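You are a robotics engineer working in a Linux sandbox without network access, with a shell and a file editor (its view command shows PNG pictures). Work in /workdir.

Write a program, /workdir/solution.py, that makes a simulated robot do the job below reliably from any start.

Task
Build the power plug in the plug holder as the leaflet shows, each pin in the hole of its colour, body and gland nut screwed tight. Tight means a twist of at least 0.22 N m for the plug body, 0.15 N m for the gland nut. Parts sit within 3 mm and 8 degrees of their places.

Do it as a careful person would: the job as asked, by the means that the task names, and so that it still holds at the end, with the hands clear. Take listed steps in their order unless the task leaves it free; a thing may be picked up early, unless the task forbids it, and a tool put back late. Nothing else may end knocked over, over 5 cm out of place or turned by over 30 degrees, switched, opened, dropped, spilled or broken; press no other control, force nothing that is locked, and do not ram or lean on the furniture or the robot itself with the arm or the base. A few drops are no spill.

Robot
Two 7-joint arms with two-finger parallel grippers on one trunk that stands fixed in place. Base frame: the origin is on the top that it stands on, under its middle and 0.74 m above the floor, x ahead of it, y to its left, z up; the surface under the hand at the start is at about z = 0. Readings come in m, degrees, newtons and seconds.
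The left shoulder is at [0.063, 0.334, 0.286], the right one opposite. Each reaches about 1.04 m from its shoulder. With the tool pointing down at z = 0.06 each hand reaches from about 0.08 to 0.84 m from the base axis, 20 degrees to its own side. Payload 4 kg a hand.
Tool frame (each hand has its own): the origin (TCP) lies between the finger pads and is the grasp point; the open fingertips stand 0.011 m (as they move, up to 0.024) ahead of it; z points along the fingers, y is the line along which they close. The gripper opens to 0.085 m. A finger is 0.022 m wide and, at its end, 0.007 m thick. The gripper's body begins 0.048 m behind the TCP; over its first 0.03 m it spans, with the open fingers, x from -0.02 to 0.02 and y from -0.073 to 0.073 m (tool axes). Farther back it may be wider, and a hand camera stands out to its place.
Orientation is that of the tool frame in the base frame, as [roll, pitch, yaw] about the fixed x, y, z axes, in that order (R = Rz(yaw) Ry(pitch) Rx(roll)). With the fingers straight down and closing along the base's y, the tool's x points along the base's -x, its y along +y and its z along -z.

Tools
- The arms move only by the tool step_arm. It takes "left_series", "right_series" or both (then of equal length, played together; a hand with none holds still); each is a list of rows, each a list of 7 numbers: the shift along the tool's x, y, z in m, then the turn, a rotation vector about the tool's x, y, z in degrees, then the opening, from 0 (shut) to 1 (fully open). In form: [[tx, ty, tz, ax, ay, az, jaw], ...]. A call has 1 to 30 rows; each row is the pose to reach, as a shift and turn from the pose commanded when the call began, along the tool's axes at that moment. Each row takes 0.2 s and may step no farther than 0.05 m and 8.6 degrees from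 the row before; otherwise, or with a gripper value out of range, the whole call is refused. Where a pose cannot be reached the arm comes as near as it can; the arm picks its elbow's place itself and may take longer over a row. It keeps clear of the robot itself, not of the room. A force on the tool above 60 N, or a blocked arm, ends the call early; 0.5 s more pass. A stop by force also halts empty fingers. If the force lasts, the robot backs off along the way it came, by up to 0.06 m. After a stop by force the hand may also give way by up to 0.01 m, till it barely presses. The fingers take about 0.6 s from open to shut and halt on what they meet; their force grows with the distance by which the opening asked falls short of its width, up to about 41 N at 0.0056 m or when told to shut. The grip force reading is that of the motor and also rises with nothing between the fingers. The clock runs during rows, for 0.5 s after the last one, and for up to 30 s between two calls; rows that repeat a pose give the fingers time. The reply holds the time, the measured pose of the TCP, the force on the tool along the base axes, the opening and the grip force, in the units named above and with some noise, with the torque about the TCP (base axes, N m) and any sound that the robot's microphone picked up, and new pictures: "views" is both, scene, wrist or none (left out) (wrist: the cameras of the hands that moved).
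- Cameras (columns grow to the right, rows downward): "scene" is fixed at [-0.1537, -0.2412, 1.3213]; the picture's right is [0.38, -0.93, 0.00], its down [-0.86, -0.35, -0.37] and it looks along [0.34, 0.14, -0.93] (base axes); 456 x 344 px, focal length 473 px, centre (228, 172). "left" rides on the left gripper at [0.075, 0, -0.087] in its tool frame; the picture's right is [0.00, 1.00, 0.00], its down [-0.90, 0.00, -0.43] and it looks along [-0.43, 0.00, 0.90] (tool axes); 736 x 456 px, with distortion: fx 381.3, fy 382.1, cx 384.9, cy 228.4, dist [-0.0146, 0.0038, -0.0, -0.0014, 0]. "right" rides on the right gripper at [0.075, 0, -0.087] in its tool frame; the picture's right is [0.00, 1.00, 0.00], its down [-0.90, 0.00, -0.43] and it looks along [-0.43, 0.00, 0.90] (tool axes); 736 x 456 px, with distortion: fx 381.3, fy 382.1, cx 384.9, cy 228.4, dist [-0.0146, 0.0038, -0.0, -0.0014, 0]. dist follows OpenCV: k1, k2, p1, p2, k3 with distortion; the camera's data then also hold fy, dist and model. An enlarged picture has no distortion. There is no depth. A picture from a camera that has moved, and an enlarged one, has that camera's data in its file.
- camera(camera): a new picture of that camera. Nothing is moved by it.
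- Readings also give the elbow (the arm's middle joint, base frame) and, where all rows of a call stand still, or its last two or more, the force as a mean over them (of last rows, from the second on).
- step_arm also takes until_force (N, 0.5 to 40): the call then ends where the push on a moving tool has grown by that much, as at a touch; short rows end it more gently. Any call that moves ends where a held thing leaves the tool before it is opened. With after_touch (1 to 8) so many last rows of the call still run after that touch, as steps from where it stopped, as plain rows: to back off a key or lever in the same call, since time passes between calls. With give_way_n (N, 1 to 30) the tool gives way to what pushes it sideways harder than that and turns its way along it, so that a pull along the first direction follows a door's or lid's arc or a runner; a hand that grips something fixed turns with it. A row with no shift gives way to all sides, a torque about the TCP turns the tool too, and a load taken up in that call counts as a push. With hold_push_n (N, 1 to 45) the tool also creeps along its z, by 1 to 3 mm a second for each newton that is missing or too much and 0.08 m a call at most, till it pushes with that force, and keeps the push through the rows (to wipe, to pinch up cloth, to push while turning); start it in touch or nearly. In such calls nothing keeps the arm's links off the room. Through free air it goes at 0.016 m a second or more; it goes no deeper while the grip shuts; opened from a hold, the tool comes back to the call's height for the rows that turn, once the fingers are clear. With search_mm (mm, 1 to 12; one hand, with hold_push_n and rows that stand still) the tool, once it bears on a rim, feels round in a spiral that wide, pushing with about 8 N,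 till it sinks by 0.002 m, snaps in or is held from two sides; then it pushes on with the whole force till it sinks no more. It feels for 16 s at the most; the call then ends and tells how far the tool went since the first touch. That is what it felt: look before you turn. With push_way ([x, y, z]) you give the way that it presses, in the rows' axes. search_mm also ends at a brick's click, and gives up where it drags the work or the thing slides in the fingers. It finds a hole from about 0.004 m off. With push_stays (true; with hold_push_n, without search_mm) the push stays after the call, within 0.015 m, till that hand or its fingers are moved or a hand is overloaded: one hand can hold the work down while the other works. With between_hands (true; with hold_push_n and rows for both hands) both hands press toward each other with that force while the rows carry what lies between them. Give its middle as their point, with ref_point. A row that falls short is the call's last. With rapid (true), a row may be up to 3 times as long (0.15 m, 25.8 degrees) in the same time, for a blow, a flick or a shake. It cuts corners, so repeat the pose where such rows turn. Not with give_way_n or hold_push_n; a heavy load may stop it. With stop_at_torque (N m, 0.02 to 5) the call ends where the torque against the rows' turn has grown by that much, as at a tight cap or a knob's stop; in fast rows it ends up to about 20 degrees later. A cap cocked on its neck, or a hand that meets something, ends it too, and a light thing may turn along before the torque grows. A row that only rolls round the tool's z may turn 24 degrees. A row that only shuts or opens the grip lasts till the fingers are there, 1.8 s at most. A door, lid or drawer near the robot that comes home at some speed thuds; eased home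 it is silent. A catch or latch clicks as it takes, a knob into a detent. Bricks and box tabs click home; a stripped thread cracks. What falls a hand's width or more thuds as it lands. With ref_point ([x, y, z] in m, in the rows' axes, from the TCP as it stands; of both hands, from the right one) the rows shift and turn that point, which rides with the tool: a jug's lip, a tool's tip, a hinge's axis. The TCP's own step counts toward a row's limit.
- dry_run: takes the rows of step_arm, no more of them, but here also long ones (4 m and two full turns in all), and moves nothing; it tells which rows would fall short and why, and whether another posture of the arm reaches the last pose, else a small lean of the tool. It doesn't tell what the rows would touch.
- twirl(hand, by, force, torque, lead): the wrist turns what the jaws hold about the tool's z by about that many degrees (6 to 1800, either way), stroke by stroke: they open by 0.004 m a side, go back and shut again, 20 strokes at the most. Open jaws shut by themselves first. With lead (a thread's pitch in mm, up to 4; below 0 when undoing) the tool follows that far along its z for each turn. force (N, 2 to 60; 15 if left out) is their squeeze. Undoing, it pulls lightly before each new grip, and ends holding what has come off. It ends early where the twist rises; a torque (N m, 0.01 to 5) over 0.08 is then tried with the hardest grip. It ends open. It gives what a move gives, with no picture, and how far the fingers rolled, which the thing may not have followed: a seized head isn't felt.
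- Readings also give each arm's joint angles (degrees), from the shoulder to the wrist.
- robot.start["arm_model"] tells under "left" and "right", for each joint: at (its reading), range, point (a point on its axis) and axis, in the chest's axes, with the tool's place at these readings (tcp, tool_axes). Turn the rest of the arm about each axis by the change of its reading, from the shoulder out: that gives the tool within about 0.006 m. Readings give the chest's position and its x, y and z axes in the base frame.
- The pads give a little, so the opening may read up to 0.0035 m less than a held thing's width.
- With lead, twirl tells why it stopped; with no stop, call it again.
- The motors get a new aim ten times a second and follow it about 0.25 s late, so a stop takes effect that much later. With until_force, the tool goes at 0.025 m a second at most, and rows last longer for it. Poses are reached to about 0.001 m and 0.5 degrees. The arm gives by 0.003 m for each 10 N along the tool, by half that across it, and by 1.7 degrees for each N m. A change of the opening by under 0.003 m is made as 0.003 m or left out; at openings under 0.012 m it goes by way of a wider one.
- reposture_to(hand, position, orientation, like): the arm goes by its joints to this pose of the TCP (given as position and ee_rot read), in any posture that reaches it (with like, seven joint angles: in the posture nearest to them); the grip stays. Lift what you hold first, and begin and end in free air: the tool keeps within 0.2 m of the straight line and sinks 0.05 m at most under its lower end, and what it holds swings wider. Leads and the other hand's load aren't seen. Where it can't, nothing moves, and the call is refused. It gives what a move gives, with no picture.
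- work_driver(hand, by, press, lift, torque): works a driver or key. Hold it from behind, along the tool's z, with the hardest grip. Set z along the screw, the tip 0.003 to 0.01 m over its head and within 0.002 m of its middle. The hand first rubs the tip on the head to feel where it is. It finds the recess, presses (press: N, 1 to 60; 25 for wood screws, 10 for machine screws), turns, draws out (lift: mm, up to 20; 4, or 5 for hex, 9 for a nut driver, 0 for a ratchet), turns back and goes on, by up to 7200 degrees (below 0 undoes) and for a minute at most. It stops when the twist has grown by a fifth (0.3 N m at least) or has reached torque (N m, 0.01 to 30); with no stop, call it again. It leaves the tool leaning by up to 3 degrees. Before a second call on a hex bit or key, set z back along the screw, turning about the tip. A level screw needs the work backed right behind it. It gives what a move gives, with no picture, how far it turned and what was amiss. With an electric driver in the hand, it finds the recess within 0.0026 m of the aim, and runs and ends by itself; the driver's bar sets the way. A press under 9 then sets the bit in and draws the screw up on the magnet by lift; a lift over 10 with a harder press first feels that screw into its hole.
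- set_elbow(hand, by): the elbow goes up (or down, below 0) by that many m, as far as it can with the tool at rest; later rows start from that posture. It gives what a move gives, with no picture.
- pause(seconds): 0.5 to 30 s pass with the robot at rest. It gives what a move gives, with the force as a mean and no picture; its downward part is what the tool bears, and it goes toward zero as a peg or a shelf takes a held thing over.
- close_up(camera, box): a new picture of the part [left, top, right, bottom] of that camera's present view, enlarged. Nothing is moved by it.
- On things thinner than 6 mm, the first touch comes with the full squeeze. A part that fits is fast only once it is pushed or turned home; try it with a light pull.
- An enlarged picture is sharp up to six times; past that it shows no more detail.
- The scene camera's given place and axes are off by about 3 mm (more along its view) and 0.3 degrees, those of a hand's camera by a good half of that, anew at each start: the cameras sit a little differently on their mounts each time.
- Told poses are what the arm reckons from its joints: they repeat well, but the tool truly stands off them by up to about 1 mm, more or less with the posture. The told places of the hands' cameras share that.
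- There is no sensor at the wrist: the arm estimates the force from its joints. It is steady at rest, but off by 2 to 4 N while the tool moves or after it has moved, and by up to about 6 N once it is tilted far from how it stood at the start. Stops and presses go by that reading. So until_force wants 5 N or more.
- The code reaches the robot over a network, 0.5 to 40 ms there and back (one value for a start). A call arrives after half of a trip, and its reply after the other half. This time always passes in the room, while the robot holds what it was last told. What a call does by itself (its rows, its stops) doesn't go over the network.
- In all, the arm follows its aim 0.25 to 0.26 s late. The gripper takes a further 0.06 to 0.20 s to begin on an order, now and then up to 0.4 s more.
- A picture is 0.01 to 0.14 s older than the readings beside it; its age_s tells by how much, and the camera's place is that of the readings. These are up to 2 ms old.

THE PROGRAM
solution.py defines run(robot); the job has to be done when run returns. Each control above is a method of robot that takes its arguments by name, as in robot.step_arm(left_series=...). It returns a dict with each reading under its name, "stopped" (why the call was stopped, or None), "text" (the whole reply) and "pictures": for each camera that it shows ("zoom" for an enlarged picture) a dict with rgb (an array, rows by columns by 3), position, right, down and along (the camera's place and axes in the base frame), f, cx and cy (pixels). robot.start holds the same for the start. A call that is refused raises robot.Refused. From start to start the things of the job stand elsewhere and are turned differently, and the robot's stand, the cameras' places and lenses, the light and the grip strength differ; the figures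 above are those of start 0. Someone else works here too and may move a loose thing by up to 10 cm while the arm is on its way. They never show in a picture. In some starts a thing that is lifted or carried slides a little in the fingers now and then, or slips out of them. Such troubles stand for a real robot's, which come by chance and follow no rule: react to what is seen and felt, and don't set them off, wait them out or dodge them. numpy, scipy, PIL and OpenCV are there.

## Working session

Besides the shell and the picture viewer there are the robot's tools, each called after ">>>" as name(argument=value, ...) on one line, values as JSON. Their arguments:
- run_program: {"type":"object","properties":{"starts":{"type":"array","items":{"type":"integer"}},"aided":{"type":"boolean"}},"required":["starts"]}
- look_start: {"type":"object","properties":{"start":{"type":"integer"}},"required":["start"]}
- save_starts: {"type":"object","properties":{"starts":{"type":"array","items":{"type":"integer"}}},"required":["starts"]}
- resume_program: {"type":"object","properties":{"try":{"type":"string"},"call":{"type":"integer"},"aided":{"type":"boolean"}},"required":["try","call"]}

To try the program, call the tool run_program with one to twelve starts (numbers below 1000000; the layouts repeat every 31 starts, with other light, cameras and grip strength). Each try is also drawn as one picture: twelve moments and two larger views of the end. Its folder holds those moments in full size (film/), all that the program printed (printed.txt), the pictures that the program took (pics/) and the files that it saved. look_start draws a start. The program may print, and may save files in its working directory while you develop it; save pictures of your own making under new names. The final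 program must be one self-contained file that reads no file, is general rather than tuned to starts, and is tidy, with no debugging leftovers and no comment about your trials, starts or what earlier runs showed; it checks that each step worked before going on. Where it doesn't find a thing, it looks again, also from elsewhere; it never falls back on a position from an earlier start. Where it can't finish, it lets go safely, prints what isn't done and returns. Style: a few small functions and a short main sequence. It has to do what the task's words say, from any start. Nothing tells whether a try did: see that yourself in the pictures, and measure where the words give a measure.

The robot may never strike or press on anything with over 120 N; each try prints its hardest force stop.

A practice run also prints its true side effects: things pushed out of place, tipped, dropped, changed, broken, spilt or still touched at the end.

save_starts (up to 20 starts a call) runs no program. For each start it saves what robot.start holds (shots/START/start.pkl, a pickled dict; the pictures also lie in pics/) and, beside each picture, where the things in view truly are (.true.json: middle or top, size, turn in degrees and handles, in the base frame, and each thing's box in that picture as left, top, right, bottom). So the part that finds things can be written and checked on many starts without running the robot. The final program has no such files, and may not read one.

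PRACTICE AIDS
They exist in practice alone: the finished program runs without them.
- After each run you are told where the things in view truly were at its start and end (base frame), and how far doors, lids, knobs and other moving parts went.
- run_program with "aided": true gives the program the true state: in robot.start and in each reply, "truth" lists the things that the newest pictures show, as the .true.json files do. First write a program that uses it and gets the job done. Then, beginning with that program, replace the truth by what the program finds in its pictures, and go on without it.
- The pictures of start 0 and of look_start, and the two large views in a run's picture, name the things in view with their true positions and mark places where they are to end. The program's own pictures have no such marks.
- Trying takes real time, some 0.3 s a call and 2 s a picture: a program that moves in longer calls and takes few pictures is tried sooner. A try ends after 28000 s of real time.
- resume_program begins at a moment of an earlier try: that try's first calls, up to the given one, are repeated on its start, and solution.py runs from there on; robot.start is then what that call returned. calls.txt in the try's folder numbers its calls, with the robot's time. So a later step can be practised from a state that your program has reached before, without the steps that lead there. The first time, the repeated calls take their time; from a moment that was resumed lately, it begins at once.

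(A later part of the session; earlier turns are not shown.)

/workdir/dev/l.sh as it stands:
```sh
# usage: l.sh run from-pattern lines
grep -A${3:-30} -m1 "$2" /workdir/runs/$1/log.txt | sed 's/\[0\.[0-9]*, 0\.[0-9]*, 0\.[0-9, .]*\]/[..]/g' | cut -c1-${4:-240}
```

```bash
cd /workdir; sed -n 1,340p src/7_job.py
```

```text
# ---------------------------------------------------------------- the plug

@dataclass(eq=False)
class Part(Thing):
    """A part of the plug. Heights are above its own bottom."""
    width: float  # between the fingers
    hold: float  # how far down the fingers take it
    base: Thing  # what it goes onto
    seat: np.ndarray  # its pose on the base
    clear: float  # how far down there is room for the fingers once it is seated
    slack: float  # so far above its seat it has surely entered
    spins: int = 0  # in how many turns it fits; 0 for any
    thread: tuple = None  # lead (mm), travel and twist
    last_seen = None
    misses = 0
    fell = verified = cramped = upset = on_plug = tight = False

    is_pin = property(lambda self: isinstance(self.shape, Pin))
    lying = property(lambda self: 45 < tilt(self.pose) < 135)
    on_mat = property(lambda self: carry(self.pose, self.shape.hull)[:, 2].min() < 0.004)
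    perched = property(lambda self: self.fell and not self.on_mat and not self.is_pin)
    loose = property(lambda self: self.width + (0.008 if self.cramped else 0.016))
    place = property(lambda self: self.base.pose @ self.seat @ lift(-self.thread[1] if self.tight else 0))

    @property
    def spots(self):
        """The points on its axis at which it may be taken while it lies."""
        return carry(self.pose, [(0, 0, z) for z in ((0.076, 0.048, 0.03, 0.012) if self.is_pin else [self.hold + 0.005])])

    def fills(self, opening):
        return 0.4 * self.width < opening < self.width + 0.005

    def misturn(self, spin):
        """By how much a spin about its axis is off the nearest one that makes no difference."""
        return wrap(spin, 360 / self.spins) if self.spins else 0

    def relocate(self, pose):
        """Take the measured pose, but for a spin about its axis that makes no difference."""
        spin, self.pose = heading(inv(self.pose) @ pose), pose
        self.pose = pose @ turn("z", np.degrees(np.arctan2(-pose[2, 1], -pose[2, 0])) if self.lying else self.misturn(spin) - spin)

    def lose(self, point):
        self.pose, self.last_seen, self.fell, self.verified, self.on_plug = None, point, True, False, False

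    def slip(self, point):
        """The part left the fingers at the point. It may have dropped into its place, or a pin back into the rack."""
        there, back = (np.linalg.norm((pose[:3, 3] - point)[:2]) for pose in (self.place, self.pose))
        if there < 0.04:
            self.pose, self.on_plug, self.fell = self.place, True, True
        elif back > 0.1 or not self.is_pin:
            self.lose(point)

    def doubt(self, pose):
        """How far the loose part may be off the pose, in mm and degrees along its own axes."""
        if self.perched:
            return [3, 3, 3, 5, 5, 0.01]
        if 45 < tilt(pose) < 135:
            return [1, 5, 5, 8, 4, 0.01] if abs(pose[2, 1]) < 0.7 else [5, 1, 5, 4, 8, 0.01]
        return [5, 5, 1, *2 * [3 if self.fell else 0.3], 8 if self.spins else 0.01]

    def grasps(self, lean):
        """Tool poses with that lean that take the part as it lies."""
        if self.lying and self.shape.flat:
            return []
        if self.lying:
            spots = self.spots
            spots[:, 2] = np.maximum(spots[:, 2] - 0.008, 0.001)
            spots, yaws = map(frame, spots), np.degrees(np.arctan2(self.pose[1, 2], self.pose[0, 2])) + np.array([0, 180])
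        else:
            upright = self.pose @ lift(self.hold)
            spots = [upright if tilt(self.pose) < 90 else self.pose @ lift(min(0.016, self.shape.height - 0.003)) @ turn("x", 180)]
            yaws = [yaw for yaw in range(0, 360, 15) if self.shape is not CARRIER or abs(wrap(yaw, 180)) <= 45]
        corner = frame((-0.007 * np.sign(lean), 0.0268 * (self.shape is RING), -Fingers(self.width).tip))
        return [spot @ lift(0.004 * abs(np.sin(np.radians(lean)))) @ pointing(yaw, lean) @ corner for spot in spots for yaw in yaws]

    def lowest(self, grasp):
        """The height of the fingertips' lowest corner on the part."""
        return carry(grasp, [(x, 0, Fingers(self.width).tip) for x in (-0.01, 0.01)])[:, 2].min()

    def seatable(self, grasp):
        return abs(lean_of(grasp)) < 65 and self.clear - self.lowest(grasp) < self.slack - 0.001


def plug(holder):
    """The parts in the leaflet's order."""
    shell = Part("shell", SHELL, "red", 0.0587, 0.032, holder, lift(0.010), 0.024, 0.003, spins=1)
    carrier = Part("carrier", CARRIER, "light", 0.0449, 0.021, shell, lift(0.044), 0.018, 0.009, spins=1)
    pins = [Part(f"{colour} pin", shape, "any", 0.0108, shape.height - 0.017, carrier,
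                 frame(np.r_[hole, 50.5] / 1000) @ lift(-shape.height), shape.height + 0.002, 0.038)
            for colour, hole, shape in zip(PIN_COLOURS, HOLES, [EARTH_PIN] + 4 * [PIN])]
    body = Part("body", BODY, "light", 0.0583, 0.023, shell, lift(0.061), 0, 0.003, thread=(3, 0.006, 0.45))
    return [shell, carrier, *pins,
            Part("retainer", RETAINER, "yellow", 0.0484, 0.0025, carrier, lift(0.032), -0.01, 0.005, spins=5),
            Part("ring", RING, "yellow", 0.005, 0.003, shell, lift(0.047), 0.05, 0.055),
            body,
            Part("cage", CAGE, "light", 0.0275, 0.018, body, lift(0.064), 0.013, 0.009),
            Part("grommet", GROMMET, "black", 0.0268, 0.017, body, lift(0.072), 0.014, 0.009),
            Part("nut", NUT, "red", 0.0449, 0.012, body, lift(0.0745), 0, 0.003, thread=(2.5, 0.0065, 0.35))]


def alike(a, b):
    change = inv(a) @ b
    return np.linalg.norm(change[:3, 3]) < 0.006 and np.linalg.norm(rotvec(change)) < 8


def distinct(poses, count):
    """The first few of the poses whose axes point different ways."""
    return [pose for i, pose in enumerate(poses) if all(pose[:3, 2] @ other[:3, 2] < 0.97 for other in poses[:i])][:count]


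def lean_of(tool):
    return np.degrees(np.arctan2(-tool[2, 0], -tool[2, 2]))


def yaw_of(tool):
    return np.degrees(np.arctan2(-tool[0, 1], tool[1, 1]))


def awkwardness(lean):
    return 0.03 * abs(lean) + 0.01 * max(lean, 0)


def cheapest(ways):
    return min(filter(None, ways), key=lambda way: way.cost, default=None)


def hooked(bearing):
    """The pose of a ring, on its seat, that hangs on the shell's neck with its high side at the bearing."""
    return turn("z", bearing) @ frame((-0.0013, 0, 0.012)) @ turn("y", -14) @ lift(-0.004)


def stripes(view, cage):
    """How strongly the near wall of the cage is striped towards its top."""
    eye = carry(inv(cage), view.eye)
    angles = np.arctan2(eye[1], eye[0]) + np.linspace(-1, 1, 60)
    band = np.c_[0.014 * np.cos(angles), 0.014 * np.sin(angles), 0.0195 + 0 * angles]
    return np.abs(np.diff(sample(view.rgb, view.pixels(carry(cage, band))).mean(1))).sum()


def borne_out(view, part, pose, hiding):
    """Whether more than edges tell that the part is there: the cage's slits, or else its colour beside those edges."""
    if part.shape is CAGE:
        return max(stripes(view, pose) for pose in either_way(CAGE, pose)) > 680
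    pixels = view.pixels(visible_edges(view, [(part.shape, pose)], hiding)[:, 0])
    tint = sample(cv2.dilate(view.masks[part.colour], np.ones((9, 9))), pixels).mean()
    return tint > (0.7 if part.shape is RING else 0.88)


def keyed_by_colour(view, carrier):
    """The carrier's pose, turned by so many holes that their colours agree."""
    costs = colour_costs(view, carry(carrier, np.array([circle(6.3, 30, *hole)[:, 0] for hole in HOLES]) / 1000))
    return carrier @ turn("z", 72 * np.argmin([np.trace(np.roll(costs, -step, 0)) for step in range(5)]))


# ---------------------------------------------------------------- the job

class Job:
    VIEWPOINTS = [(0.28, -0.26, 180), (0.08, -0.14, 0), (0.28, 0.26, 180), (0.08, 0.14, 0), (0.16, 0.42, -120),
                  (0.3, 0, 180), (0.3, 0.42, -120), (0.16, -0.42, 120), (0.2, 0.1, 90), (0.2, -0.1, -90)]
    LEANS = (0, -15, 15, -30, 30, -45, 45, -60, 60)

    def __init__(self, robot):
        self.holder, self.rack = Thing("holder", HOLDER, "light"), Thing("rack", RACK, "light")
        self.parts, self.stack = plug(self.holder), [self.holder]
        self.bench = Bench([self.holder, self.rack, *self.parts])
        left, right = self.hands = [Hand(robot, side, self.bench) for side in ("left", "right")]
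        left.other, right.other = right, left

    pieces = property(lambda self: [(thing.shape, thing.pose) for thing in self.stack])
    top = property(lambda self: max(thing.pose[2, 3] + thing.shape.height for thing in self.stack))
    peak = property(lambda self: np.r_[self.holder.pose[:2, 3], self.top])

    def reach(self, runs, openings, ignore=(), extra=0):
        """Bring whichever hand does it best to any of the runs, each of which may cost extra. Gives the way."""
        ways = []
        for hand in self.hands:
            for way, cost in zip(hand.ways(runs, openings, ignore), np.broadcast_to(extra, len(runs))):
                if way:
                    way.cost += cost + 0.4 * hand.parked
                    ways.append(way)
        if not ways:
            raise Trouble("neither hand has room there")
        way = cheapest(ways)
        way.hand.travel(way, Fingers.OPEN if any(openings) else 0)
        return way

    # ------------------------------------------------------------ finding

    def aim_camera(self, point, yaw, distance=0.5, leans=(-25, 0)):
        """Bring a hand's camera to look at the point, if possible with a free sight, that yaw and the first lean."""
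        turns, leans = np.array(list(itertools.product(range(-180, 180, 20), leans))).T
        back = frame(-carry(Hand.CAMERA, (0, 0, distance)))
        tools = np.array([frame(point) @ pointing(yaw + angle, lean) @ back for angle, lean in zip(turns, leans)])
        hidden = np.sum(self.bench.gap(rod(point, (tools @ Hand.CAMERA)[:, :3, 3], 0, 12)) < 0, 1)
        return self.reach(tools[:, None], [Fingers.OPEN], extra=hidden + 0.015 * np.abs(turns) + 0.04 * np.abs(leans - leans[0])).hand

    def search(self, things, viewpoints, first=1):
        """Look down from one viewpoint after another, the first few at least, till all things are found. Gives the views."""
        views = []
        for count, (x, y, yaw) in enumerate(viewpoints, 1):
            try:
                views.append(self.aim_camera((x, y, 0), yaw).glance())
                self.bench.note(views[-1])
            except Trouble as trouble:
                print(f"No look at [{x:.2f}, {y:.2f}]: {trouble}.")
            for thing in things * (count >= first):
                if thing.pose is None:
                    thing.pose = find(thing, views, self.bench, least=0.6 - 0.03 * (count - first))
            if all(thing.pose is not None for thing in things):
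                break
        self.bench.chart()
        return views

    def survey(self):
        """Find all things, the holder's mark, and which pin stands where in the rack."""
        for hand in self.hands:
            x, y, z = hand.aim[:3, 3]
            hand.move(frame((x - 0.1, np.clip(y, -0.36, 0.36), z + 0.1), hand.aim[:3, :3]))
            hand.glance()
        loose = sorted((part for part in self.parts if not part.is_pin), key=lambda part: -part.shape.height)
        things = [self.holder, self.rack, *loose]
        views = self.search(things, self.VIEWPOINTS, first=5)
        for thing in things:
            if thing.pose is None:
                raise Trouble(f"the {thing.name} can't be found")
        sides, mark = [self.holder.pose, self.holder.pose @ turn("z", 180)], circle(3, 10, x=43.3)[:, 0] / 1000
        self.holder.pose = max(sides, key=lambda pose: sum(sample(view.masks["yellow"], view.pixels(carry(pose, mark))).sum() for view in views))
        self.read_rack()

    def read_rack(self):
        for yaw in (180, 0, 90):
            hand = self.aim_camera(self.rack.centre + [0, 0, 0.04], heading(self.rack.pose) + yaw, 0.28, leans=[0])
            view = hand.look(RACK, self.rack.pose @ lift(0.03), margin=0.03)
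            pieces = [(RACK, self.rack.pose), *((PIN, self.rack.pose @ socket) for socket in SOCKETS)]
            score, motion = fit(view, pieces, self.rack.pose, [4, 4, 1, 0.2, 0.2, 3], hand.fingers)
            if score > 0.3:
                self.rack.pose = motion @ self.rack.pose
                poses = [self.rack.pose @ socket for socket in SOCKETS]
                fronts = [0.0053 * (view.eye - pose[:3, 3]) / np.linalg.norm((view.eye - pose[:3, 3])[:2]) * [1, 1, 0] for pose in poses]
                sleeves = [carry(pose, np.linspace((0, 0, 0.069), (0, 0, 0.079), 9)) + front for pose, front in zip(poses, fronts)]
                pins = [part for part in self.parts if part.is_pin]
                for socket, colour in zip(*linear_sum_assignment(colour_costs(view, np.array(sleeves)))):
                    pins[colour].pose, pins[colour].verified = poses[socket], True
                return
        raise Trouble("the pins don't show in the rack")

    def sight(self, hand, part, afresh=False):
        """Measure a loose part closely; afresh, also which way round it is. Tells whether it is there."""
        shape, anyhow = part.shape, afresh and (part.fell or tilt(part.pose) > 135)
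        view = hand.look(shape, part.pose, margin=0.03 if anyhow else 0.012)
        hiding = hand.fingers + [(RACK, self.rack.pose)] + self.pieces * (not part.on_mat)
        outline, poses = shape.plain if part.spins and (afresh or tilt(part.pose) > 45) else shape, [part.pose]
        if anyhow and part.perched:
            poses += [measure(view, outline, [pose], [12, 12, 12, 8, 8, 0.01], hiding)[1] for pose in perches(shape, self.peak)]
        elif anyhow:
            poses = tumbles(part)
        fits = [measure(view, outline, [pose], part.doubt(pose), hiding) for pose in poses]
        fits.sort(key=lambda fit: -fit[0] - 0.5 * part.on_mat * match(view, part, fit[1], reach=0)[0])
        score, pose = fits[0]
        if afresh and part.spins:
            poses = distinct([pose for _, pose in fits for pose in either_way(shape, pose)[:1 + anyhow]], 6)
            poses = np.vstack([likely_spins(view, shape, pose, hiding) for pose in poses])
            score, pose = measure(view, shape, poses, [1, 1, 1, *2 * [3 if anyhow else 0.3], 4], hiding)
        if score < (0.32 if anyhow else 0.25) or score < 0.55 and part.on_mat and match(view, part, pose)[0] < 0.3:
            return False
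        if afresh and part.perched and not borne_out(view, part, pose, hiding):
            return False
        if afresh and shape is CARRIER and tilt(pose) < 45:
            pose = keyed_by_colour(view, pose)
        if afresh and shape is CAGE:
            pose = max(either_way(shape, pose), key=lambda pose: stripes(view, pose))
        part.relocate(pose)
        return True

    def inspect(self, part):
        """Look at a part from one side after another, till a look bears out how it was thought to lie."""
        for yaw in (180, 120, 240):
            pose, centre = part.pose, part.centre
            with contextlib.suppress(Trouble):
                if self.sight(self.aim_camera(centre, yaw, 0.22, leans=(0, 15, 30)), part, afresh=True):
                    part.verified |= np.linalg.norm(part.centre - centre) < 0.006
                    if alike(pose, part.pose):
                        break
        if not part.verified:
            part.mistaken += (part.centre,) * part.fell
            part.lose(part.centre)

    def sight_stack(self, hand, hiding=()):
        """Measure the holder with all that is in it."""
        view = hand.look(HOLDER, self.holder.pose @ np.diag([0.8, 0.8, self.top / HOLDER.height, 1]), margin=0.004)
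        score, motion = fit(view, self.pieces, self.holder.pose, [3, 3, 1, 0.2, 0.2, 2], [*hand.fingers, *hiding])
        if score < 0.25:
            hand.barred.append(hand.way.poses[0])
            raise Trouble("the plug doesn't show in the holder")
        for thing in self.stack:
            thing.pose = motion @ thing.pose
        return view, motion

    def sight_held(self, hand, part):
        """Measure how the part sits in the fingers, where it may have slid or swung."""
        pose = hand.pose @ inv(hand.grasp)
        view, hiding = hand.look(part.shape, pose, margin=0.012), hand.fingers + self.pieces
        pivot = frame(carry(hand.pose, (0, 0, Fingers(part.width).tip - 0.008)), hand.pose[:3, :3])
        fits = []
        for slide, swing in ((0, 0), (0.004, 0), (0.008, 0), *((0.002, swing) for swing in (-0.16, -0.1, -0.05, 0.05, 0.1, 0.16))):
            start, doubt = lift(-slide) @ nudge([0, 0, 0, 0, swing, 0], pivot) @ pose, 2 if slide else 1
            score, motion = fit(view, [(part.shape, start)], pivot, doubt * np.array([1.5, 0.5, 1.5, 0.3, 2, 2 if part.spins else 0.3]), hiding)
            fits.append((score - 0.05 * doubt, motion @ start))
        score, pose = best(fits)
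        if score < 0.2:
            raise Trouble(f"the {part.name} doesn't show in the fingers")
        hand.grasp = inv(pose) @ hand.pose
        return pose

    # ------------------------------------------------------------ planning

    def rise(self, part, grasp):
        """How far above its seat the part is clear of the plug, and the fingers are clear of the seated part."""
        return 0.012 + max(self.top - part.place[2, 3], part.shape.height - part.lowest(grasp))

    def placings(self, hand, part, grasps):
        """For each grasp, the best way to seat the part: from beside the plug, where the camera sees both, over it and down."""
        spins = [turn("z", angle) for angle in range(0, 360, 360 // part.spins if part.spins else 15)]
        runs = []
        for grasp in grasps:
            column, row = np.int32(hand.lens.size * [0.52, 0.27])
            if silhouette(hand.camera(grasp), part.shape, np.eye(4))[:row + 20, column].any():
                column *= 0.45
            for spin in spins:
                seated = part.place @ spin @ grasp
                above = lift(self.rise(part, grasp)) @ seated
                aside = self.peak - hand.camera(above).at_height((column, row), self.top)
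                runs.append([lift(max(0, part.clear - part.lowest(grasp))) @ seated, above, frame(aside / 2) @ above, frame(aside) @ above])
        ways = hand.ways(runs, [part.width, Fingers.OPEN], [*self.stack, part])
        return [cheapest(ways[start:start + len(spins)]) for start in range(0, len(ways), len(spins))]

    def settings(self, hand, part, grasp):
        """The best way to set the part down where both hands have room for it: upright if the grasp allows it."""
```

```bash
cd /workdir; sed -n 341,680p src/7_job.py
```

```text
        spots = self.bench.GRID[::4, ::4]
        spots = spots[(self.bench.room(spots, [part]) > 0.06) & (spots[..., 0] > 0.1)]
        far = sum(np.abs(np.linalg.norm(spots - each.arm.base, axis=1) - 0.42) for each in (hand, *self.hands))
        for pose in [np.eye(4)] * (not part.is_pin) + [laid(part.shape), laid(part.shape) @ turn("z", 180)]:
            tool = lift(0.006) @ pose @ turn("z", -yaw_of(grasp)) @ grasp
            run = [tool, lift(0.025) @ tool]
            if tilt(pose) > 45:  # there must also be room to take it again with the lean that seats it
                run.insert(0, frame(tool[:3, 3]) @ pointing(yaw_of(tool), np.copysign(45, -pose[0, 2] * np.cos(np.radians(yaw_of(tool))))))
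            runs = [frame(spot) @ turn("z", yaw) @ run for spot in spots[np.argsort(far)[:12]] for yaw in range(0, 360, 30)]
            way = abs(lean_of(tool)) < 65 and cheapest(hand.ways(runs, [part.width, part.loose], [part]))
            if way:
                way.cost += 6 * (tilt(pose) > 45)
                return way
        return None

    def pickings(self, hand, part, lean):
        """The ways to take the part with that lean, the best first."""
        top, runs = carry(part.pose, part.shape.hull)[:, 2].max(), []
        for tool in part.grasps(lean):
            near = lift(top + 0.02 - carry(tool, (0, 0, Fingers(part.width).tip))[2]) @ tool
            for roll in (0, -15, 15, -30, 30) if part.cramped and part.lying and not part.is_pin else [0]:
                runs.append(part.pose @ turn("z", roll) @ inv(part.pose) @ [tool, lift(0.015) @ tool, near, near @ lift(-0.07)])
        ignore = [part] if part.on_mat else [part, *self.stack]
        return sorted(filter(None, hand.ways(runs, [part.width, part.loose], ignore)), key=lambda way: way.cost)

    def plan(self, part):
        """The best way to take the part so that it can be seated, or else so that it can be set down in a better place."""
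        plans, ways = [], []
        for lean, hand in itertools.product(self.LEANS, self.hands):
            if plans and min(cost for cost, _ in plans) < awkwardness(lean) + 1.2 and not part.lying:
                break
            picks = self.pickings(hand, part, lean)[:None if part.spins or part.lying else 2]
            ways += [(way.cost + awkwardness(lean), way) for way in picks[:1]]
            picks = [way for way in picks if part.seatable(inv(part.pose) @ way.poses[0]) and not (part.spins and part.lying)]
            for pick, placing in zip(picks, self.placings(hand, part, [inv(part.pose) @ way.poses[0] for way in picks])):
                if placing:
                    cost = pick.cost + placing.cost + 0.2 * hand.parked + awkwardness(lean) / 2 + awkwardness(lean_of(placing.poses[0]))
                    plans.append((cost + 0.1 * np.abs(placing.posture - pick.posture).max() * (part.spins == 1), pick))
        for cost, pick in ways if not plans else ():
            setting = self.settings(pick.hand, part, inv(part.pose) @ pick.poses[0])
            if setting:
                plans.append((cost + setting.cost, pick))
        return min(plans, key=lambda plan: plan[0], default=(0, None))[1]

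    # ------------------------------------------------------------ handling

    def find_again(self, part):
        """Look for a lost part, first where it was last seen.

        If it doesn't show, look on the plug next, or else draw what looks most like it into the open."""
        views = self.search([part], [(*part.last_seen[:2], 180), (*part.last_seen[:2], 0), *self.VIEWPOINTS])
        if part.pose is None:
            part.mistaken, part.misses = (), part.misses + 1
            part.pose = find(part, views, self.bench, least=0.15)
            if part.pose is None or part.misses % 2 == 0:
                part.pose, part.on_plug = part.place, True
            else:
                self.draw(part)
            raise Trouble(f"the {part.name} can't be found")
        for other in self.parts[self.parts.index(part) + 1:]:  # they may have been shifted as well
            pose = None if other.is_pin else find(other, views, self.bench, least=0.6)
            if pose is not None and np.linalg.norm(carry(pose, (0, 0, other.shape.height / 2)) - other.centre) > 0.008:
                other.pose, other.fell = pose, True

    def draw(self, part):
        """Move a part along the mat to where there is more room to take it.

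        The shut fingers push it from behind or, where they don't fit there, press on its top."""
        hull = carry(part.pose, part.shape.hull)
        top = hull[:, 2].max()
        low = max(top - 0.02, 0.001)
        shifts = [carry(turn("z", bearing), (length, 0, 0)) for bearing in range(0, 360, 20) for length in (0.04, 0.09, 0.15)]
        lanes = np.linspace(shifts, 0, 5, axis=1)
        room = self.bench.room(part.centre + lanes, [part])
        gaps = self.bench.gap(np.insert(hull + lanes[:, :, None], 3, 0, axis=-1), [part]).min(2)
        free = np.flatnonzero((gaps.min(1) > gaps[:, -1] - 0.003) & (room.min(1) > room[:, -1] - 0.005))
        gains = 70 * np.minimum(room[:, 0], 0.09) - 10 * np.linalg.norm(shifts, axis=1)
        runs, costs = [], []
        for lane in sorted(free, key=lambda lane: -gains[lane])[:12]:
            ahead = shifts[lane] / np.linalg.norm(shifts[lane])
            behind = part.centre + ahead * (np.min((hull - part.centre) @ ahead) - 0.016)
            starts = [(*behind[:2], low), *((x, y, top) for x, y, _ in part.spots)]
            for (x, y, z), yaw, lean in itertools.product(starts, range(0, 360, 30), self.LEANS):
                tool = frame((x, y, z + abs(lean) / 5000)) @ pointing(yaw, lean) @ lift(-Fingers(0).tip)
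                near = lift(top + 0.015 - z) @ tool
                runs.append([*(frame(shift) @ tool for shift in lanes[lane, ::2]), near, near @ lift(-0.06)])
                costs.append(awkwardness(lean) - gains[lane] + 2 * (z == top))
        part.lose(part.centre)
        way = self.reach(runs, [0], [part], costs)
        hand, (end, _, start, near, _) = way.hand, way.poses
        hand.move(near)
        if not hand.move(lift(low - top - 0.015) @ near, until_force=7, step=0.003):
            hand.move(lift(-0.003) @ hand.aim)
        hand.move(frame((end - start)[:3, 3]) @ hand.aim, until_force=20, step=0.005)
        hand.move(lift(0.04) @ hand.aim, lift(0.04) @ hand.aim @ lift(-0.04), step=0.02)

    def make_room(self, part):
        """First look at the mat round a part that can't be taken, and allow for a closer fit. Failing that, move the part."""
        if part.cramped:
            self.draw(part)
        else:
            part.cramped = True
            self.search([], [(*part.centre[:2], 180)])

    def pick(self, part):
        """Look at the part from far and from near. If it lies as planned, take it."""
        way, planned = self.plan(part), part.pose
        if not way:
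            return self.make_room(part)
        hand, (tool, _, near, far) = way.hand, way.poses
        hand.travel(way)
        part.verified = False
        for pose in (far, near):
            hand.move(pose)
            if not self.sight(hand, part):
                return part.lose(part.centre)
            if not alike(planned, part.pose):
                return None
        tool, near = part.pose @ inv(planned) @ [tool, near]
        hand.jaw = part.loose
        hand.move(near, rest=2)
        hand.move(tool, until_force=10, step=0.005)
        if np.linalg.norm((hand.pose - tool)[:3, 3]) < 0.003:
            hand.grip(0)
            if part.fills(hand.opening):
                hand.held, hand.grasp, part.upset, part.misses = part, inv(part.pose) @ hand.pose, part.lying, 0
            else:
                hand.grip(part.loose)
        hand.move(near, step=0.02)
        if not hand.held:
            hand.barred.append(way.poses[0])
            if part.on_mat:
                part.lose(part.centre)
            raise Trouble(f"the fingers missed the {part.name}")

    def put(self, hand, part):
        """Put the held part on the plug; if this grasp won't do for that, set it down to take it anew."""
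        fit_for_it = part.seatable(hand.grasp) and not (part.spins and part.upset)
        placing = fit_for_it and self.placings(hand, part, [hand.grasp])[0]
        part.misses += 1
        if placing and not (part.misses > 3 and self.settings(hand, part, hand.grasp)):
            hand.travel(placing)
            self.insert(hand, part)
        else:
            self.set_down(hand, part)

    def insert(self, hand, part):
        """Measure the held part and its place, lower it in, and let go if it has entered."""
        held = self.sight_held(hand, part)
        view, _ = self.sight_stack(hand, [(part.shape, held)])
        hiding = [piece for piece in self.pieces if piece[1] is not part.base.pose] + hand.fingers + [(part.shape, held)]
        score, pose = measure(view, part.base.shape, [part.base.pose], [0.5, 0.5, 0.2, 0.05, 0.05, 2], hiding)
        place = (pose if score > 0.3 else part.base.pose) @ part.seat
        spin = heading(inv(place) @ held)
        seated = place @ turn("z", spin - part.misturn(spin)) @ hand.grasp
        above = lift(self.rise(part, hand.grasp)) @ seated
        hand.move(above, step=0.02)
        hand.move(lift(max(-0.003, part.clear - part.lowest(hand.grasp))) @ seated, until_force=10, step=0.004)
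        if (hand.pose - seated)[2, 3] > part.slack:
            hand.feel_in(3 if part.misses < 3 else 5)
        if (hand.pose - seated)[2, 3] < part.slack + 0.012 * bool(part.thread):  # a thread that has caught would pull the plug out
            hand.let_go(part.loose)
            part.pose, part.on_plug, hand.jaw = place, True, Fingers.OPEN
        hand.move(above, step=0.02)
        if hand.held:
            raise Trouble(f"the {part.name} didn't go in")

    def set_down(self, hand, part):
        """Set the held part down in a good place, or else just below if the mat is free there."""
        way = self.settings(hand, part, hand.grasp)
        if way:
            hand.travel(way)
        elif self.bench.room(hand.pose[:3, 3], [part]) < 0.02:
            raise Trouble(f"there is no room to set the {part.name} down")
        self.lay(hand, part)

    def lay(self, hand, part):
        """Lower the held part till it rests, let go and rise."""
        down = lift(-carry(hand.aim @ inv(hand.grasp), part.shape.hull)[:, 2].min()) @ hand.aim
        hand.move(lift(-0.003) @ down, until_force=8, step=0.003)
        hand.let_go(part.loose)
        part.pose = down @ inv(hand.grasp)
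        hand.move(lift(0.08) @ hand.aim, step=0.02)

    def over_plug(self, part, runs, openings=(Fingers.OPEN,), extra=0):
        """Bring a hand over the part on the plug along the best of the runs. Gives the hand, and the run as measured from there."""
        way = self.reach(runs, openings, [*self.stack, part], extra)
        motion = self.sight_stack(way.hand, [(part.shape, part.pose)])[1]
        part.pose = motion @ part.pose
        return way.hand, motion @ way.poses

    def check(self, part):
        """Measure the part on the plug, from another side after each miss. Tells whether it sits in its place."""
        swing = 90 * (part.misses > 1)
        yaws, yaw = np.arange(0, 360, 15), next(yaw_of(hand.aim) for hand in self.hands if not hand.parked)
        spot = frame((*self.holder.pose[:2, 3], max(self.top, part.place[2, 3] + part.shape.height) + 0.04))
        hand, _ = self.over_plug(part, [[spot @ pointing(yaw + angle, 0)] for angle in yaws], extra=0.02 * np.maximum(swing - np.abs(wrap(yaws)), 0))
        view = hand.look(part.shape, part.place @ lift(0.005), margin=0.012)
        hiding, least = hand.fingers + self.pieces, 0.25 if part.shape is CAGE else 0.38
        if part.shape is RING:
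            poses, spread = [part.place @ hooked(bearing) for bearing in range(0, 360, 45)], [0.7, 0.7, 2, 4, 4, 0.01]
        else:
            poses, spread = [part.place @ lift(height) for height in (0.008, 0.018)], [1, 1, 3, 1, 1, 3 if part.spins else 0.01]
        seated, raised = (measure(view, part.shape, some, spread, hiding) for some in ([part.place], poses))
        score, part.pose = best([(seated[0] + 0.03, seated[1]), raised])
        if score < least or part.fell and not borne_out(view, part, part.pose, hiding):
            part.lose(part.place[:3, 3])
            if not part.is_pin:
                part.pose = frame(self.peak)
            raise Trouble(f"the {part.name} doesn't show in its place")
        change = inv(part.place) @ part.pose
        return abs(change[2, 3]) < 0.0025 and tilt(change) < 4

    def unhook(self, ring):
        """Stroke the low side of a ring that hangs on the shell's neck upwards, so that it comes level and drops."""
        low = np.degrees(np.arctan2(ring.pose[1, 2], ring.pose[0, 2]))
        half, tip = Fingers.OPEN / 2, Fingers(Fingers.OPEN).tip
        path = [(0.025, 0.002), (0.033, 0.002), (half, 0.002), (half, 0.08)]
        choices = list(itertools.product(range(-40, 41, 10), (-90, 90), (0, -20, 20)))
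        runs = [[frame(ring.place[:3, 3]) @ turn("z", low + side) @ frame((radius - half, 0, height + abs(lean) / 5000))
                 @ pointing(yaw, lean) @ lift(-tip) for radius, height in path] for side, yaw, lean in choices]
        hand, (pressed, near, beside, above) = self.over_plug(ring, runs, extra=np.abs(choices) @ [0.2, 0, 0.3])
        if hand.move(beside, until_force=10, step=0.005):
            hand.move(near, step=0.005)
            hand.move(pressed, until_force=10, step=0.001)
            touching = frame((pressed - near)[:3, 3] / 16) @ hand.aim
            hand.move(touching, lift(0.012) @ touching, step=0.001)
            hand.move(lift(0.012) @ beside, step=0.004)
        hand.move(above)

    def press_home(self, ring):
        """Press the ring down onto the shoulder with both fingertips. Tells whether it got there."""
        opening = 0.0545
        home = frame(ring.place[:3, 3]) @ lift(RING.height + Fingers(opening).tip)
        runs = [[home @ lift(height) @ pointing(yaw, 0) for height in (0, 0.07)] for yaw in range(0, 360, 15)]
        hand, (home, above) = self.over_plug(ring, runs, [opening, Fingers.OPEN])
        hand.grip(opening)
        hand.move(lift(-0.003) @ home, until_force=10, step=0.004)
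        there = (hand.pose - home)[2, 3] < 0.002
        hand.move(above, step=0.02)
        return there

    def screw(self, part):
        """Turn the part home, in short strokes so that the hand's camera stays clear."""
        lead, _, twist = part.thread
        grip = frame(part.pose[:3, 3]) @ lift(part.hold + Fingers(part.width).tip)
        yaws, strokes = np.array(list(itertools.product(range(0, 360, 15), (75, 50, 30)))).T
        runs = [[*(grip @ pointing(yaw - angle, 0) for angle in (stroke + 15, stroke / 2, -10, 0)),
                 lift(part.shape.height + 0.01) @ grip @ pointing(yaw, 0)] for yaw, stroke in zip(yaws, strokes)]
        hand, (end, *_, start, above) = self.over_plug(part, runs, [part.width, part.loose], extra=150 / strokes)
        stroke = round(rotvec(inv(start) @ end)[2]) - 15
        hand.jaw = part.loose
        hand.move(start, until_force=10, step=0.005)
        for _ in range(1800 // stroke):
            stopped = hand.call("twirl", hand=hand.side, by=stroke, force=20, torque=twist, lead=lead)
            hand.aim, part.tight = hand.pose, "rose to the torque" in (stopped or "")
            hand.move(frame((*start[:2, 3], hand.pose[2, 3]), start[:3, :3]))
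            if part.tight:
                break
        hand.jaw = Fingers.OPEN
        hand.move(above)

    def finish(self, part):
        """Look at a part that is on the plug and do what it still needs. Tells whether it needed nothing."""
        seated = self.check(part)
        if part.shape is RING and tilt(part.pose) < 11:
            part.misses += 1
            if self.press_home(part):
                part.pose = part.place
                return True
        elif seated and (part.tight or not part.thread):
            return True
        elif seated:
            self.screw(part)
        elif part.shape is RING:
            self.unhook(part)
        elif part.tight:
            raise Trouble(f"the {part.name} is tight but not home")
        else:
            part.on_plug = False
            raise Trouble(f"the {part.name} doesn't sit in its place")
        return False

    def build_in(self, part):
        """Take whichever step the part needs next, till it is in its place."""
        troubles = []
        for hand in self.hands:
            hand.barred, hand.unreached = [], []
        for _ in range(60):
            try:
                hand = next((hand for hand in self.hands if hand.held), None)
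                if hand:
                    self.put(hand, part)
                elif part.pose is None:
                    self.find_again(part)
                elif part.on_plug:
                    if self.finish(part):
                        return self.stack.append(part)
                elif part.verified:
                    self.pick(part)
                else:
                    self.inspect(part)
            except Trouble as trouble:
                if troubles.count(str(trouble)) > 5:
                    raise
                troubles.append(str(trouble))
                print(f"Trying again: {trouble}.")
        raise Trouble(f"the {part.name} could not be built in")

    def withdraw(self):
        """Put down what is still held, in a good place or else just below, and draw the arms back."""
        for hand, step in itertools.product(self.hands, (self.set_down, self.lay, None)):
            try:
                if not step:
                    hand.park()
                elif hand.held:
                    step(hand, hand.held)
            except Trouble as trouble:
                print(f"While the {hand.side} hand withdrew: {trouble}.")


def run(robot):
    job = Job(robot)
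    try:
        job.survey()
        for part in job.parts:
            job.build_in(part)
    except Trouble as trouble:
        print(f"Not done: {', '.join(part.name for part in job.parts if part not in job.stack)}, because {trouble}.")
    job.withdraw()
```

```bash
cd /workdir; ls runs/073_start153 | head -20; ls runs/073_start153/st | sort -n | tail -20 | tr '\n' ' '; sh dev/l.sh 073_start153 "DROP" 40 200 | tail -60; cat dev/hook.py | head -120
```

```text
calls.txt
film
film.png
log.txt
o001_glance.jpg
o002_glance.jpg
o003_glance.jpg
o004_glance.jpg
o005_glance.jpg
o006_glance.jpg
o007_glance.jpg
o008_rack.jpg
o009_sight_shell.jpg
o010_sight_shell.jpg
o011_sight_shell.jpg
o012_sight_shell.jpg
o013_held_shell.jpg
o014_stack.jpg
o015_insert.jpg
o016_stack.jpg
187.pkl 190.pkl 214.pkl 243.pkl 269.pkl 292.pkl 315.pkl 350.pkl 359.pkl 401.pkl 411.pkl 460.pkl 469.pkl 528.pkl 542.pkl 594.pkl 608.pkl 675.pkl 684.pkl 735.pkl  303.3 #174 DROP brown pin [124.  -6. 152.]
 308.4 #177    travel right glide  5.1s [ 59.  34. -14.  99.  -7.  71. -31.] off [ -4. -15.  26.  30.]
 308.4 #177 PRINT Trying again: the brown pin slipped out of the fingers.
 308.4 #177 STATE inspect brown pin
 311.8 #179    travel right glide  3.4s [ 71.  13.  -2. 124.   0.  44. -73.] off [-2. -2.  1. -1.]
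 312.8 #181 sight brown pin False o41 [0.11] [16.9 10.1  0.   0.   0.  -0. ] [130.1 -34.1  47.9] yaw -0.3 tilt 0 true [125.  27.   8.] yaw -55 tilt 92 [0.1s]
 315.2 #182    travel right glide  2.4s [  80.   10.    8.  127.   -2.   43. -131.] off [10. 12. -4.  4.]
 316.2 #184 sight brown pin False o42 [0.19] [ 9.1 10.9  0.2 -0.   0.  -0. ] [130.1 -34.1  47.9] yaw -0.3 tilt 0 true [125.  27.   8.] yaw -55 tilt 92 [0.1s]
 320.2 #185    travel right glide  4.0s [ 65.  15. -13. 121.   5.  45. -21.] off [-18. -23.   8. -10.]
 321.2 #187 sight brown pin False o43 [0.19] [  5.6 -15.    0.4   0.   -0.   -0. ] [130.1 -34.1  47.9] yaw -0.3 tilt 0 true [125.  27.   8.] yaw -55 tilt 92 [0.1s]
 321.2 #187 STATE find_again brown pin
 324.1 #188    travel right glide  2.9s [ 73.  -9. -28. 103.  21.  81. -84.] off [-25. -21.  -3.   4.]
 325.1 #190 search 1 brown pin [126.  29.   7.] tilt 90; true [125.  27.   8.] yaw -55 tilt 92  [[-0.1, -0.6, -1.3], [-2.4, 0.5, 0.8]] [0.8s]
 325.1 #190 STATE inspect brown pin
 329.8 #191    travel right glide  4.7s [ 67.  25. -12. 116.   8.  40. -85.] off [-6. -8.  5. -5.]
 330.8 #193 sight brown pin True o45 [..] [ 0.3 -1.5 -2.9  1.  -9.7 -0. ] [128.4  27.3  14.9] yaw 116.7 tilt 94 true [125.  27.   8.] yaw -55 tilt 92 [1.2s]
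 334.3 #194    travel right glide  3.5s [  79.   21.    3.  120.   -2.   39. -135.] off [ 1.  2. -1.  1.]
 335.3 #196 sight brown pin True o46 [..] [ 0.5  2.5  0.9  1.7  6.7 -0. ] [125.7  27.    9.1] yaw 115.6 tilt 88 true [125.  27.   8.] yaw -55 tilt 92 [1.9s]
 341.0 #197    travel right glide  5.7s [ 59.  28. -27. 114.  19.  43. -37.] off [-11. -15.  11. -11.]
 342.0 #199 sight brown pin True o47 [..] [-0.8 -0.2  0.9 -0.6  5.  -0. ] [125.5  27.9  10. ] yaw 116.2 tilt 93 true [125.  27.   8.] yaw -55 tilt 92 [1.2s]
 342.0 #199 plan brown pin right lean -15 yaw -244 cost 2.23 at [110.53  58.34  27.22] [1.2s]
 348.1 #200    travel right glide  6.1s [  95.   35.    9.   97.    2.   62. -152.] off [ 1.  2. -1.  1.]
 349.8 #203 sight brown pin True o48 [0.65] [-1.4  0.2  0.1  0.1 -0.2  0. ] [125.3  27.9  11.3] yaw 116.1 tilt 93 true [125.  27.   8.] yaw -55 tilt 92 [0.1s]
 351.8 #206 sight brown pin True o49 [0.71] [ 0.3  0.2 -0.5  0.  -1.7 -0. ] [125.3  27.4  11.1] yaw 116.0 tilt 91 true [125.  27.   8.] yaw -55 tilt 92 [0.1s]
 360.9 #211    travel right glide brown pin 3.8s [  69.   41.   14.  101.   -3.   49. -144.] off [ 6. 10. -8.  7.]
 363.8 #212    step_arm STOP stopped in row 12 (right hand): until_force [-0.3 -1.4  1.3] z 0.0315 []
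 363.8 #212    let_go brown pin part at [-167.9  271.5   -9.5   68.8   70.2  -69. ] [-0.3 -1.4  1.3]
 366.4 #214 set_down  [0.6s]
 366.4 #214 STATE inspect brown pin
 371.0 #216    travel right glide  4.6s [ 41.  28. -12. 110.   8.  43. -57.] off [-12. -17.  11. -11.]
 372.0 #218 sight brown pin True o50 [..] [-1.   0.7 -0.2 -2.2  5.3 -0. ] [299.5 -20.3   9.2] yaw 92.5 tilt 87 true [298. -21.   5.] yaw 102 tilt 86 [1.1s]
 372.0 #218 plan brown pin right lean 45 yaw -87 cost 1.00 at [297.47  26.24  27.73] [2.1s]
 378.4 #219    travel right glide  6.4s [ 62.  68. -24.  50.  32. 110.  11.] off [ -5. -15.  10.  -6.]
 380.1 #222 sight brown pin True o51 [0.79] [ 2.2  1.5  1.1  0.5 -1.  -0. ] [298.  -19.2   7.1] yaw 92.0 tilt 86 true [298. -21.   5.] yaw 102 tilt 86 [0.1s]
 382.2 #225 sight brown pin True o52 [0.68] [ 0.6  0.2 -1.3  0.1  0.2 -0. ] [297.8 -20.5   6.4] yaw 91.9 tilt 86 true [298. -21.   5.] yaw 102 tilt 86 [0.1s]
 391.2 #230    travel right glide brown pin 3.9s [ 25.  68. -70.  59.  18.  84.  90.] off [-24. -71.  56. -34.]
 392.2 #232 sight_held brown pin o53 [..] [ 1.6 -0.   0.3  0.1 -0.6  0.1] right lean -42 yaw -15 cost 0.19 at [150.67 206.84 131.52] 0.0108 [0.3s]
 392.2 #233 sight_stack o54 [0.74] [-0.8  1.3 -1.2  0.3  0.  -0. ] [0.5s]
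 399.3 #235    let_go brown pin part at [  0.   -0.9  18.1  -0.1   0.2 -15. ] [-0.8  0.2  0.9]
 401.9 #237 insert o55 [0.87] [-0.1  0.1  0.   0.   0.   0.4] [0.9s]
 412.8 #240    travel right JOINTS  10.9s [ 80.  42.  -3.  76.   2.  62. -84.] off [-1. -1.  1. -1.]


# ======== development hooks
import time as _time, traceback as _tb, pickle as _pk
np.set_printoptions(suppress=True, linewidth=220, precision=2)
_LOG = open("log.txt", "w"); _S = dict(t=0, n=0, calls=0, tag="", truth={}, depth=0)
def _log(*a): _LOG.write(f"{_S['t']:6.1f} #{_S['calls']:<3} " + " ".join(str(x) for x in a) + "\n"); _LOG.flush()
def _six(p): return np.r_[p[:3, 3] * 1000, rotvec(p)].round(1)
_print = print
def print(*a): _log("PRINT", *a); _print(*a)
class _Spy:
    def __init__(s, r): s.r = r; s.start = r.start; s.Refused = r.Refused; _S["o"] = r.start
    def __getattr__(s, name):
        def f(**k):
            try: o = getattr(s.r, name)(**k)
            except s.r.Refused as e:
                h = k.get("hand")
                if name == "reposture_to": _log("REFUSED", h, "from", _S["o"][h + "_joint angles"], _S["o"][h + "_position"], "to", np.round(k["like"]).tolist(), np.round(k["position"], 3).tolist(), "other", np.round(_S["o"][{"left": "right", "right": "left"}[h] + "_joint angles"]).tolist())
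                raise
            if "left_position" in o: _S["o"] = o
            _S["calls"] += 1; _S["t"] = o.get("time", _S["t"])
            tr = o.get("truth") or []
            for t in (tr["things"] if isinstance(tr, dict) else tr): _S["truth"][t["name"]] = t
            h = k.get("hand") or ("left" if "left_series" in k else "right")
            if o.get("stopped") or name == "twirl": _log("  ", name, "STOP", (o["stopped"] or "").replace("the force on the tool changed by as much as was asked", "until_force").split("; the commanded")[0][:110], np.array(o[h + "_ft_force"]), "z", o[h + "_position"][2], [l for l in o["text"].split("\n") if "rolled" in l or "strokes" in l])
            for l in o.get("text", "").split("\n"):
                if l.startswith("sound"): _log("  ", l)
            return o
        return f
def _true(name):
    key = name.replace(" pin", " contact pin")
    t = [t for n, t in _S["truth"].items() if n.endswith(key)]
    return f"true {np.array(t[0]['centre']) * 1000} yaw {wrap(t[0]['yaw'] - 90):.0f} tilt {t[0]['tilt']}" if t else ""
_fit = fit
def fit(view, pieces, pivot, spread, hiding=()):
    score, motion = _fit(view, pieces, pivot, spread, hiding)
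    _S.setdefault("fits", []).append((score, view, [(s, motion @ p) for s, p in pieces], hiding, _six(inv(pivot) @ motion @ pivot)))
    return score, motion
def _draw(name):
    fits = _S.pop("fits", []); out = []
    for view in {id(f[1]): f[1] for f in fits}.values():
        mine = [f for f in fits if f[1] is view]; f = max(mine, key=lambda f: f[0])
        im = view.rgb[:, :, ::-1].copy()
        for u in view.pixels(visible_edges(view, f[2], f[3]).mean(1)): cv2.circle(im, tuple(np.int32(u * 8)), 6, (255, 255, 0), -1, cv2.LINE_AA, 3)
        _S["n"] += 1; cv2.imwrite(f"o{_S['n']:03d}_{name.replace(' ', '_')}.jpg", im[::-1, ::-1], [1, 85])
        out.append(f"o{_S['n']} {[round(float(m[0]), 2) for m in mine]} {f[4]}")
    return " | ".join(out)
def _wrap(cls, name, tell):
    old = getattr(cls, name)
    def new(self, *a, **k):
        t0 = _time.process_time()
        try: r = old(self, *a, **k)
        except Trouble as e:
            _log(name, "TROUBLE", e, _draw(name)); raise
        _log(name, *tell(self, r, *a), f"[{_time.process_time() - t0:.1f}s]"); return r
    setattr(cls, name, new)
def _way(w): return f"{w.hand.side} lean {lean_of(w.poses[0]):.0f} yaw {np.degrees(np.arctan2(w.poses[0][1,1], w.poses[0][0,1])) - 90:.0f} cost {w.cost:.2f} at {w.poses[0][:3,3]*1000}"
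_wrap(Job, "search", lambda j, r, things, *a: [len(r), *(f"{t.name} {(t.centre*1000).round()} tilt {tilt(t.pose):.0f};" if t.pose is not None else t.name + " NONE" for t in things), _true(things[0].name) if things else "", _draw("glance")[:0], [(h.mount[:3,3]*1000-[75,0,-87.3]).round(1).tolist() for h in j.hands]])
_wrap(Job, "read_rack", lambda j, r: [_draw("rack"), [(p.name[:5], round(p.pose[1, 3] * 1000)) for p in j.parts if p.is_pin]])
_wrap(Job, "plan", lambda j, w, p: [p.name, w and _way(w)])
_wrap(Job, "sight", lambda j, r, h, p, *a: [p.name, r, _draw("sight_" + p.name), (p.centre * 1000).round(1), f"yaw {heading(p.pose):.1f} tilt {tilt(p.pose):.0f}", _true(p.name)])
_wrap(Job, "sight_held", lambda j, r, h, p: [p.name, _draw("held_" + p.name), _way(h.way), h.opening])
_wrap(Job, "sight_stack", lambda j, r, *a: [_draw("stack")])
def _absent(j, p, r):
    if not r or p is j.parts[-1] or (p.thread and not p.tight): return ""
    n = j.parts[j.parts.index(p) + 1]; f = _S["fits"][-1]; keep = list(_S["fits"])
    sc = measure(f[1], n.shape, [n.place], [1, 1, 3, 1, 1, 0.01], list(f[3]) + [(p.shape, p.pose)])[0]; _S["fits"] = keep
    def tint(q, pose, hid):
        if q.shape is CAGE: return max(stripes(f[1], x) for x in either_way(CAGE, pose))
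        px = f[1].pixels(visible_edges(f[1], [(q.shape, pose)], hid)[:, 0]); m = cv2.dilate(f[1].masks[q.colour], np.ones((9, 9)))
        return sample(m, px).mean() if len(px) else -1
    return f"tint {tint(p, p.pose, f[3]):.2f} absent {n.name[:5]} {sc:.2f} tint {tint(n, n.place, list(f[3]) + [(p.shape, p.pose)]):.2f}"
_wrap(Job, "check", lambda j, r, p, *a: [p.name, r, _absent(j, p, r), _draw("check_" + p.name), _six(inv(p.place) @ p.pose), _true(p.name)])
_wrap(Job, "press_home", lambda j, r, p: [r, _draw("press")[:0], _say(next(h for h in j.hands if not h.parked), "ring") if _S["truth"] else ""])
_wrap(Job, "draw", lambda j, r, p: [p.name, "from", (p.last_seen * 1000).round(), _way(next(h for h in j.hands if not h.parked).way)])
for _n in ("insert", "set_down", "unhook", "screw"): _wrap(Job, _n, lambda j, r, *a, _n=_n: [_draw(_n)])
_let_go = Hand.let_go
def _lg(h, o): _log("   let_go", h.held.name, "part at", _six(inv(h.held.place) @ h.pose @ inv(h.grasp)), np.array(h.reading("ft_force"))); _let_go(h, o)
Hand.let_go = _lg
_travel = Hand.travel
def _tv(h, way, *a):
    t0, c0 = _S["t"], _S.get("follows", 0)
    try: _travel(h, way, *a)
    finally: _log("   travel", h.side, "JOINTS" if _S.get("follows", 0) > c0 else "glide", h.held.name if h.held else "", f"{_S['t'] - t0:.1f}s", np.degrees(h.posture).round(), "off", np.degrees(h.posture - way.posture).round()[[0, 2, 4, 6]])
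Hand.travel = _tv
_route = Hand.route
def _rt(h, goal):
    if goal is not h.PARKED: _S["follows"] = _S.get("follows", 0) + 1
    return _route(h, goal)
Hand.route = _rt
_move = Hand.move
def _mv(h, *g, **k):
    r = _move(h, *g, **k)
    if not r and not h.reply["stopped"]: _log("SHORT", _six(inv(g[-1]) @ h.pose), h.reply["text"][:200].replace("\n", " "))
    return r
Hand.move = _mv
_feel = Hand.feel_in
def _fl(h, w):
    p = h.pose; _feel(h, w); _log("   FEEL", (h.pose - p)[:3, 3] * 1000, [l for l in h.reply["text"].split("\n") if not l.startswith(("left_", "right_", "time", "chest"))][:3])
Hand.feel_in = _fl
_run = run
def run(robot):
    try: _run(_Spy(robot))
    except Exception: _log(_tb.format_exc()); raise
    _log("END", _time.process_time())
import os as _os
def _dump(job):
    _os.makedirs("st", exist_ok=True)
    keep = lambda o, names: {n: getattr(o, n) for n in names if hasattr(o, n)}
    _pk.dump(dict(things={t.name: keep(t, ("pose", "last_seen", "fell", "upset", "verified", "on_plug", "tight")) for t in job.bench.things}, stack=[t.name for t in job.stack],
                  bench=keep(job.bench, ("floor", "seen", "mat", "pallor")),
                  hands=[{**keep(h, ("aim", "jaw", "mount", "mount_score", "parked", "grasp")), "held": h.held and h.held.name} for h in job.hands],
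                  start={k: v for k, v in job.hands[0].robot.start.items() if k in ("arm_model", "chest position")},
                  pictures={s: {**p, "rgb": np.zeros(p["rgb"].shape[:2], bool)[:, :, None]} for s, p in job.hands[0].robot.start["pictures"].items()}),
             _gz.open(f"st/{_S['calls']}.pkl", "wb"))
import gzip as _gz
def _before(name):
    old = getattr(Job, name)
    def new(self, *a, **k):
        _dump(self); _log("STATE", name, *[x.name for x in a if hasattr(x, "name")]); return old(self, *a, **k)
```

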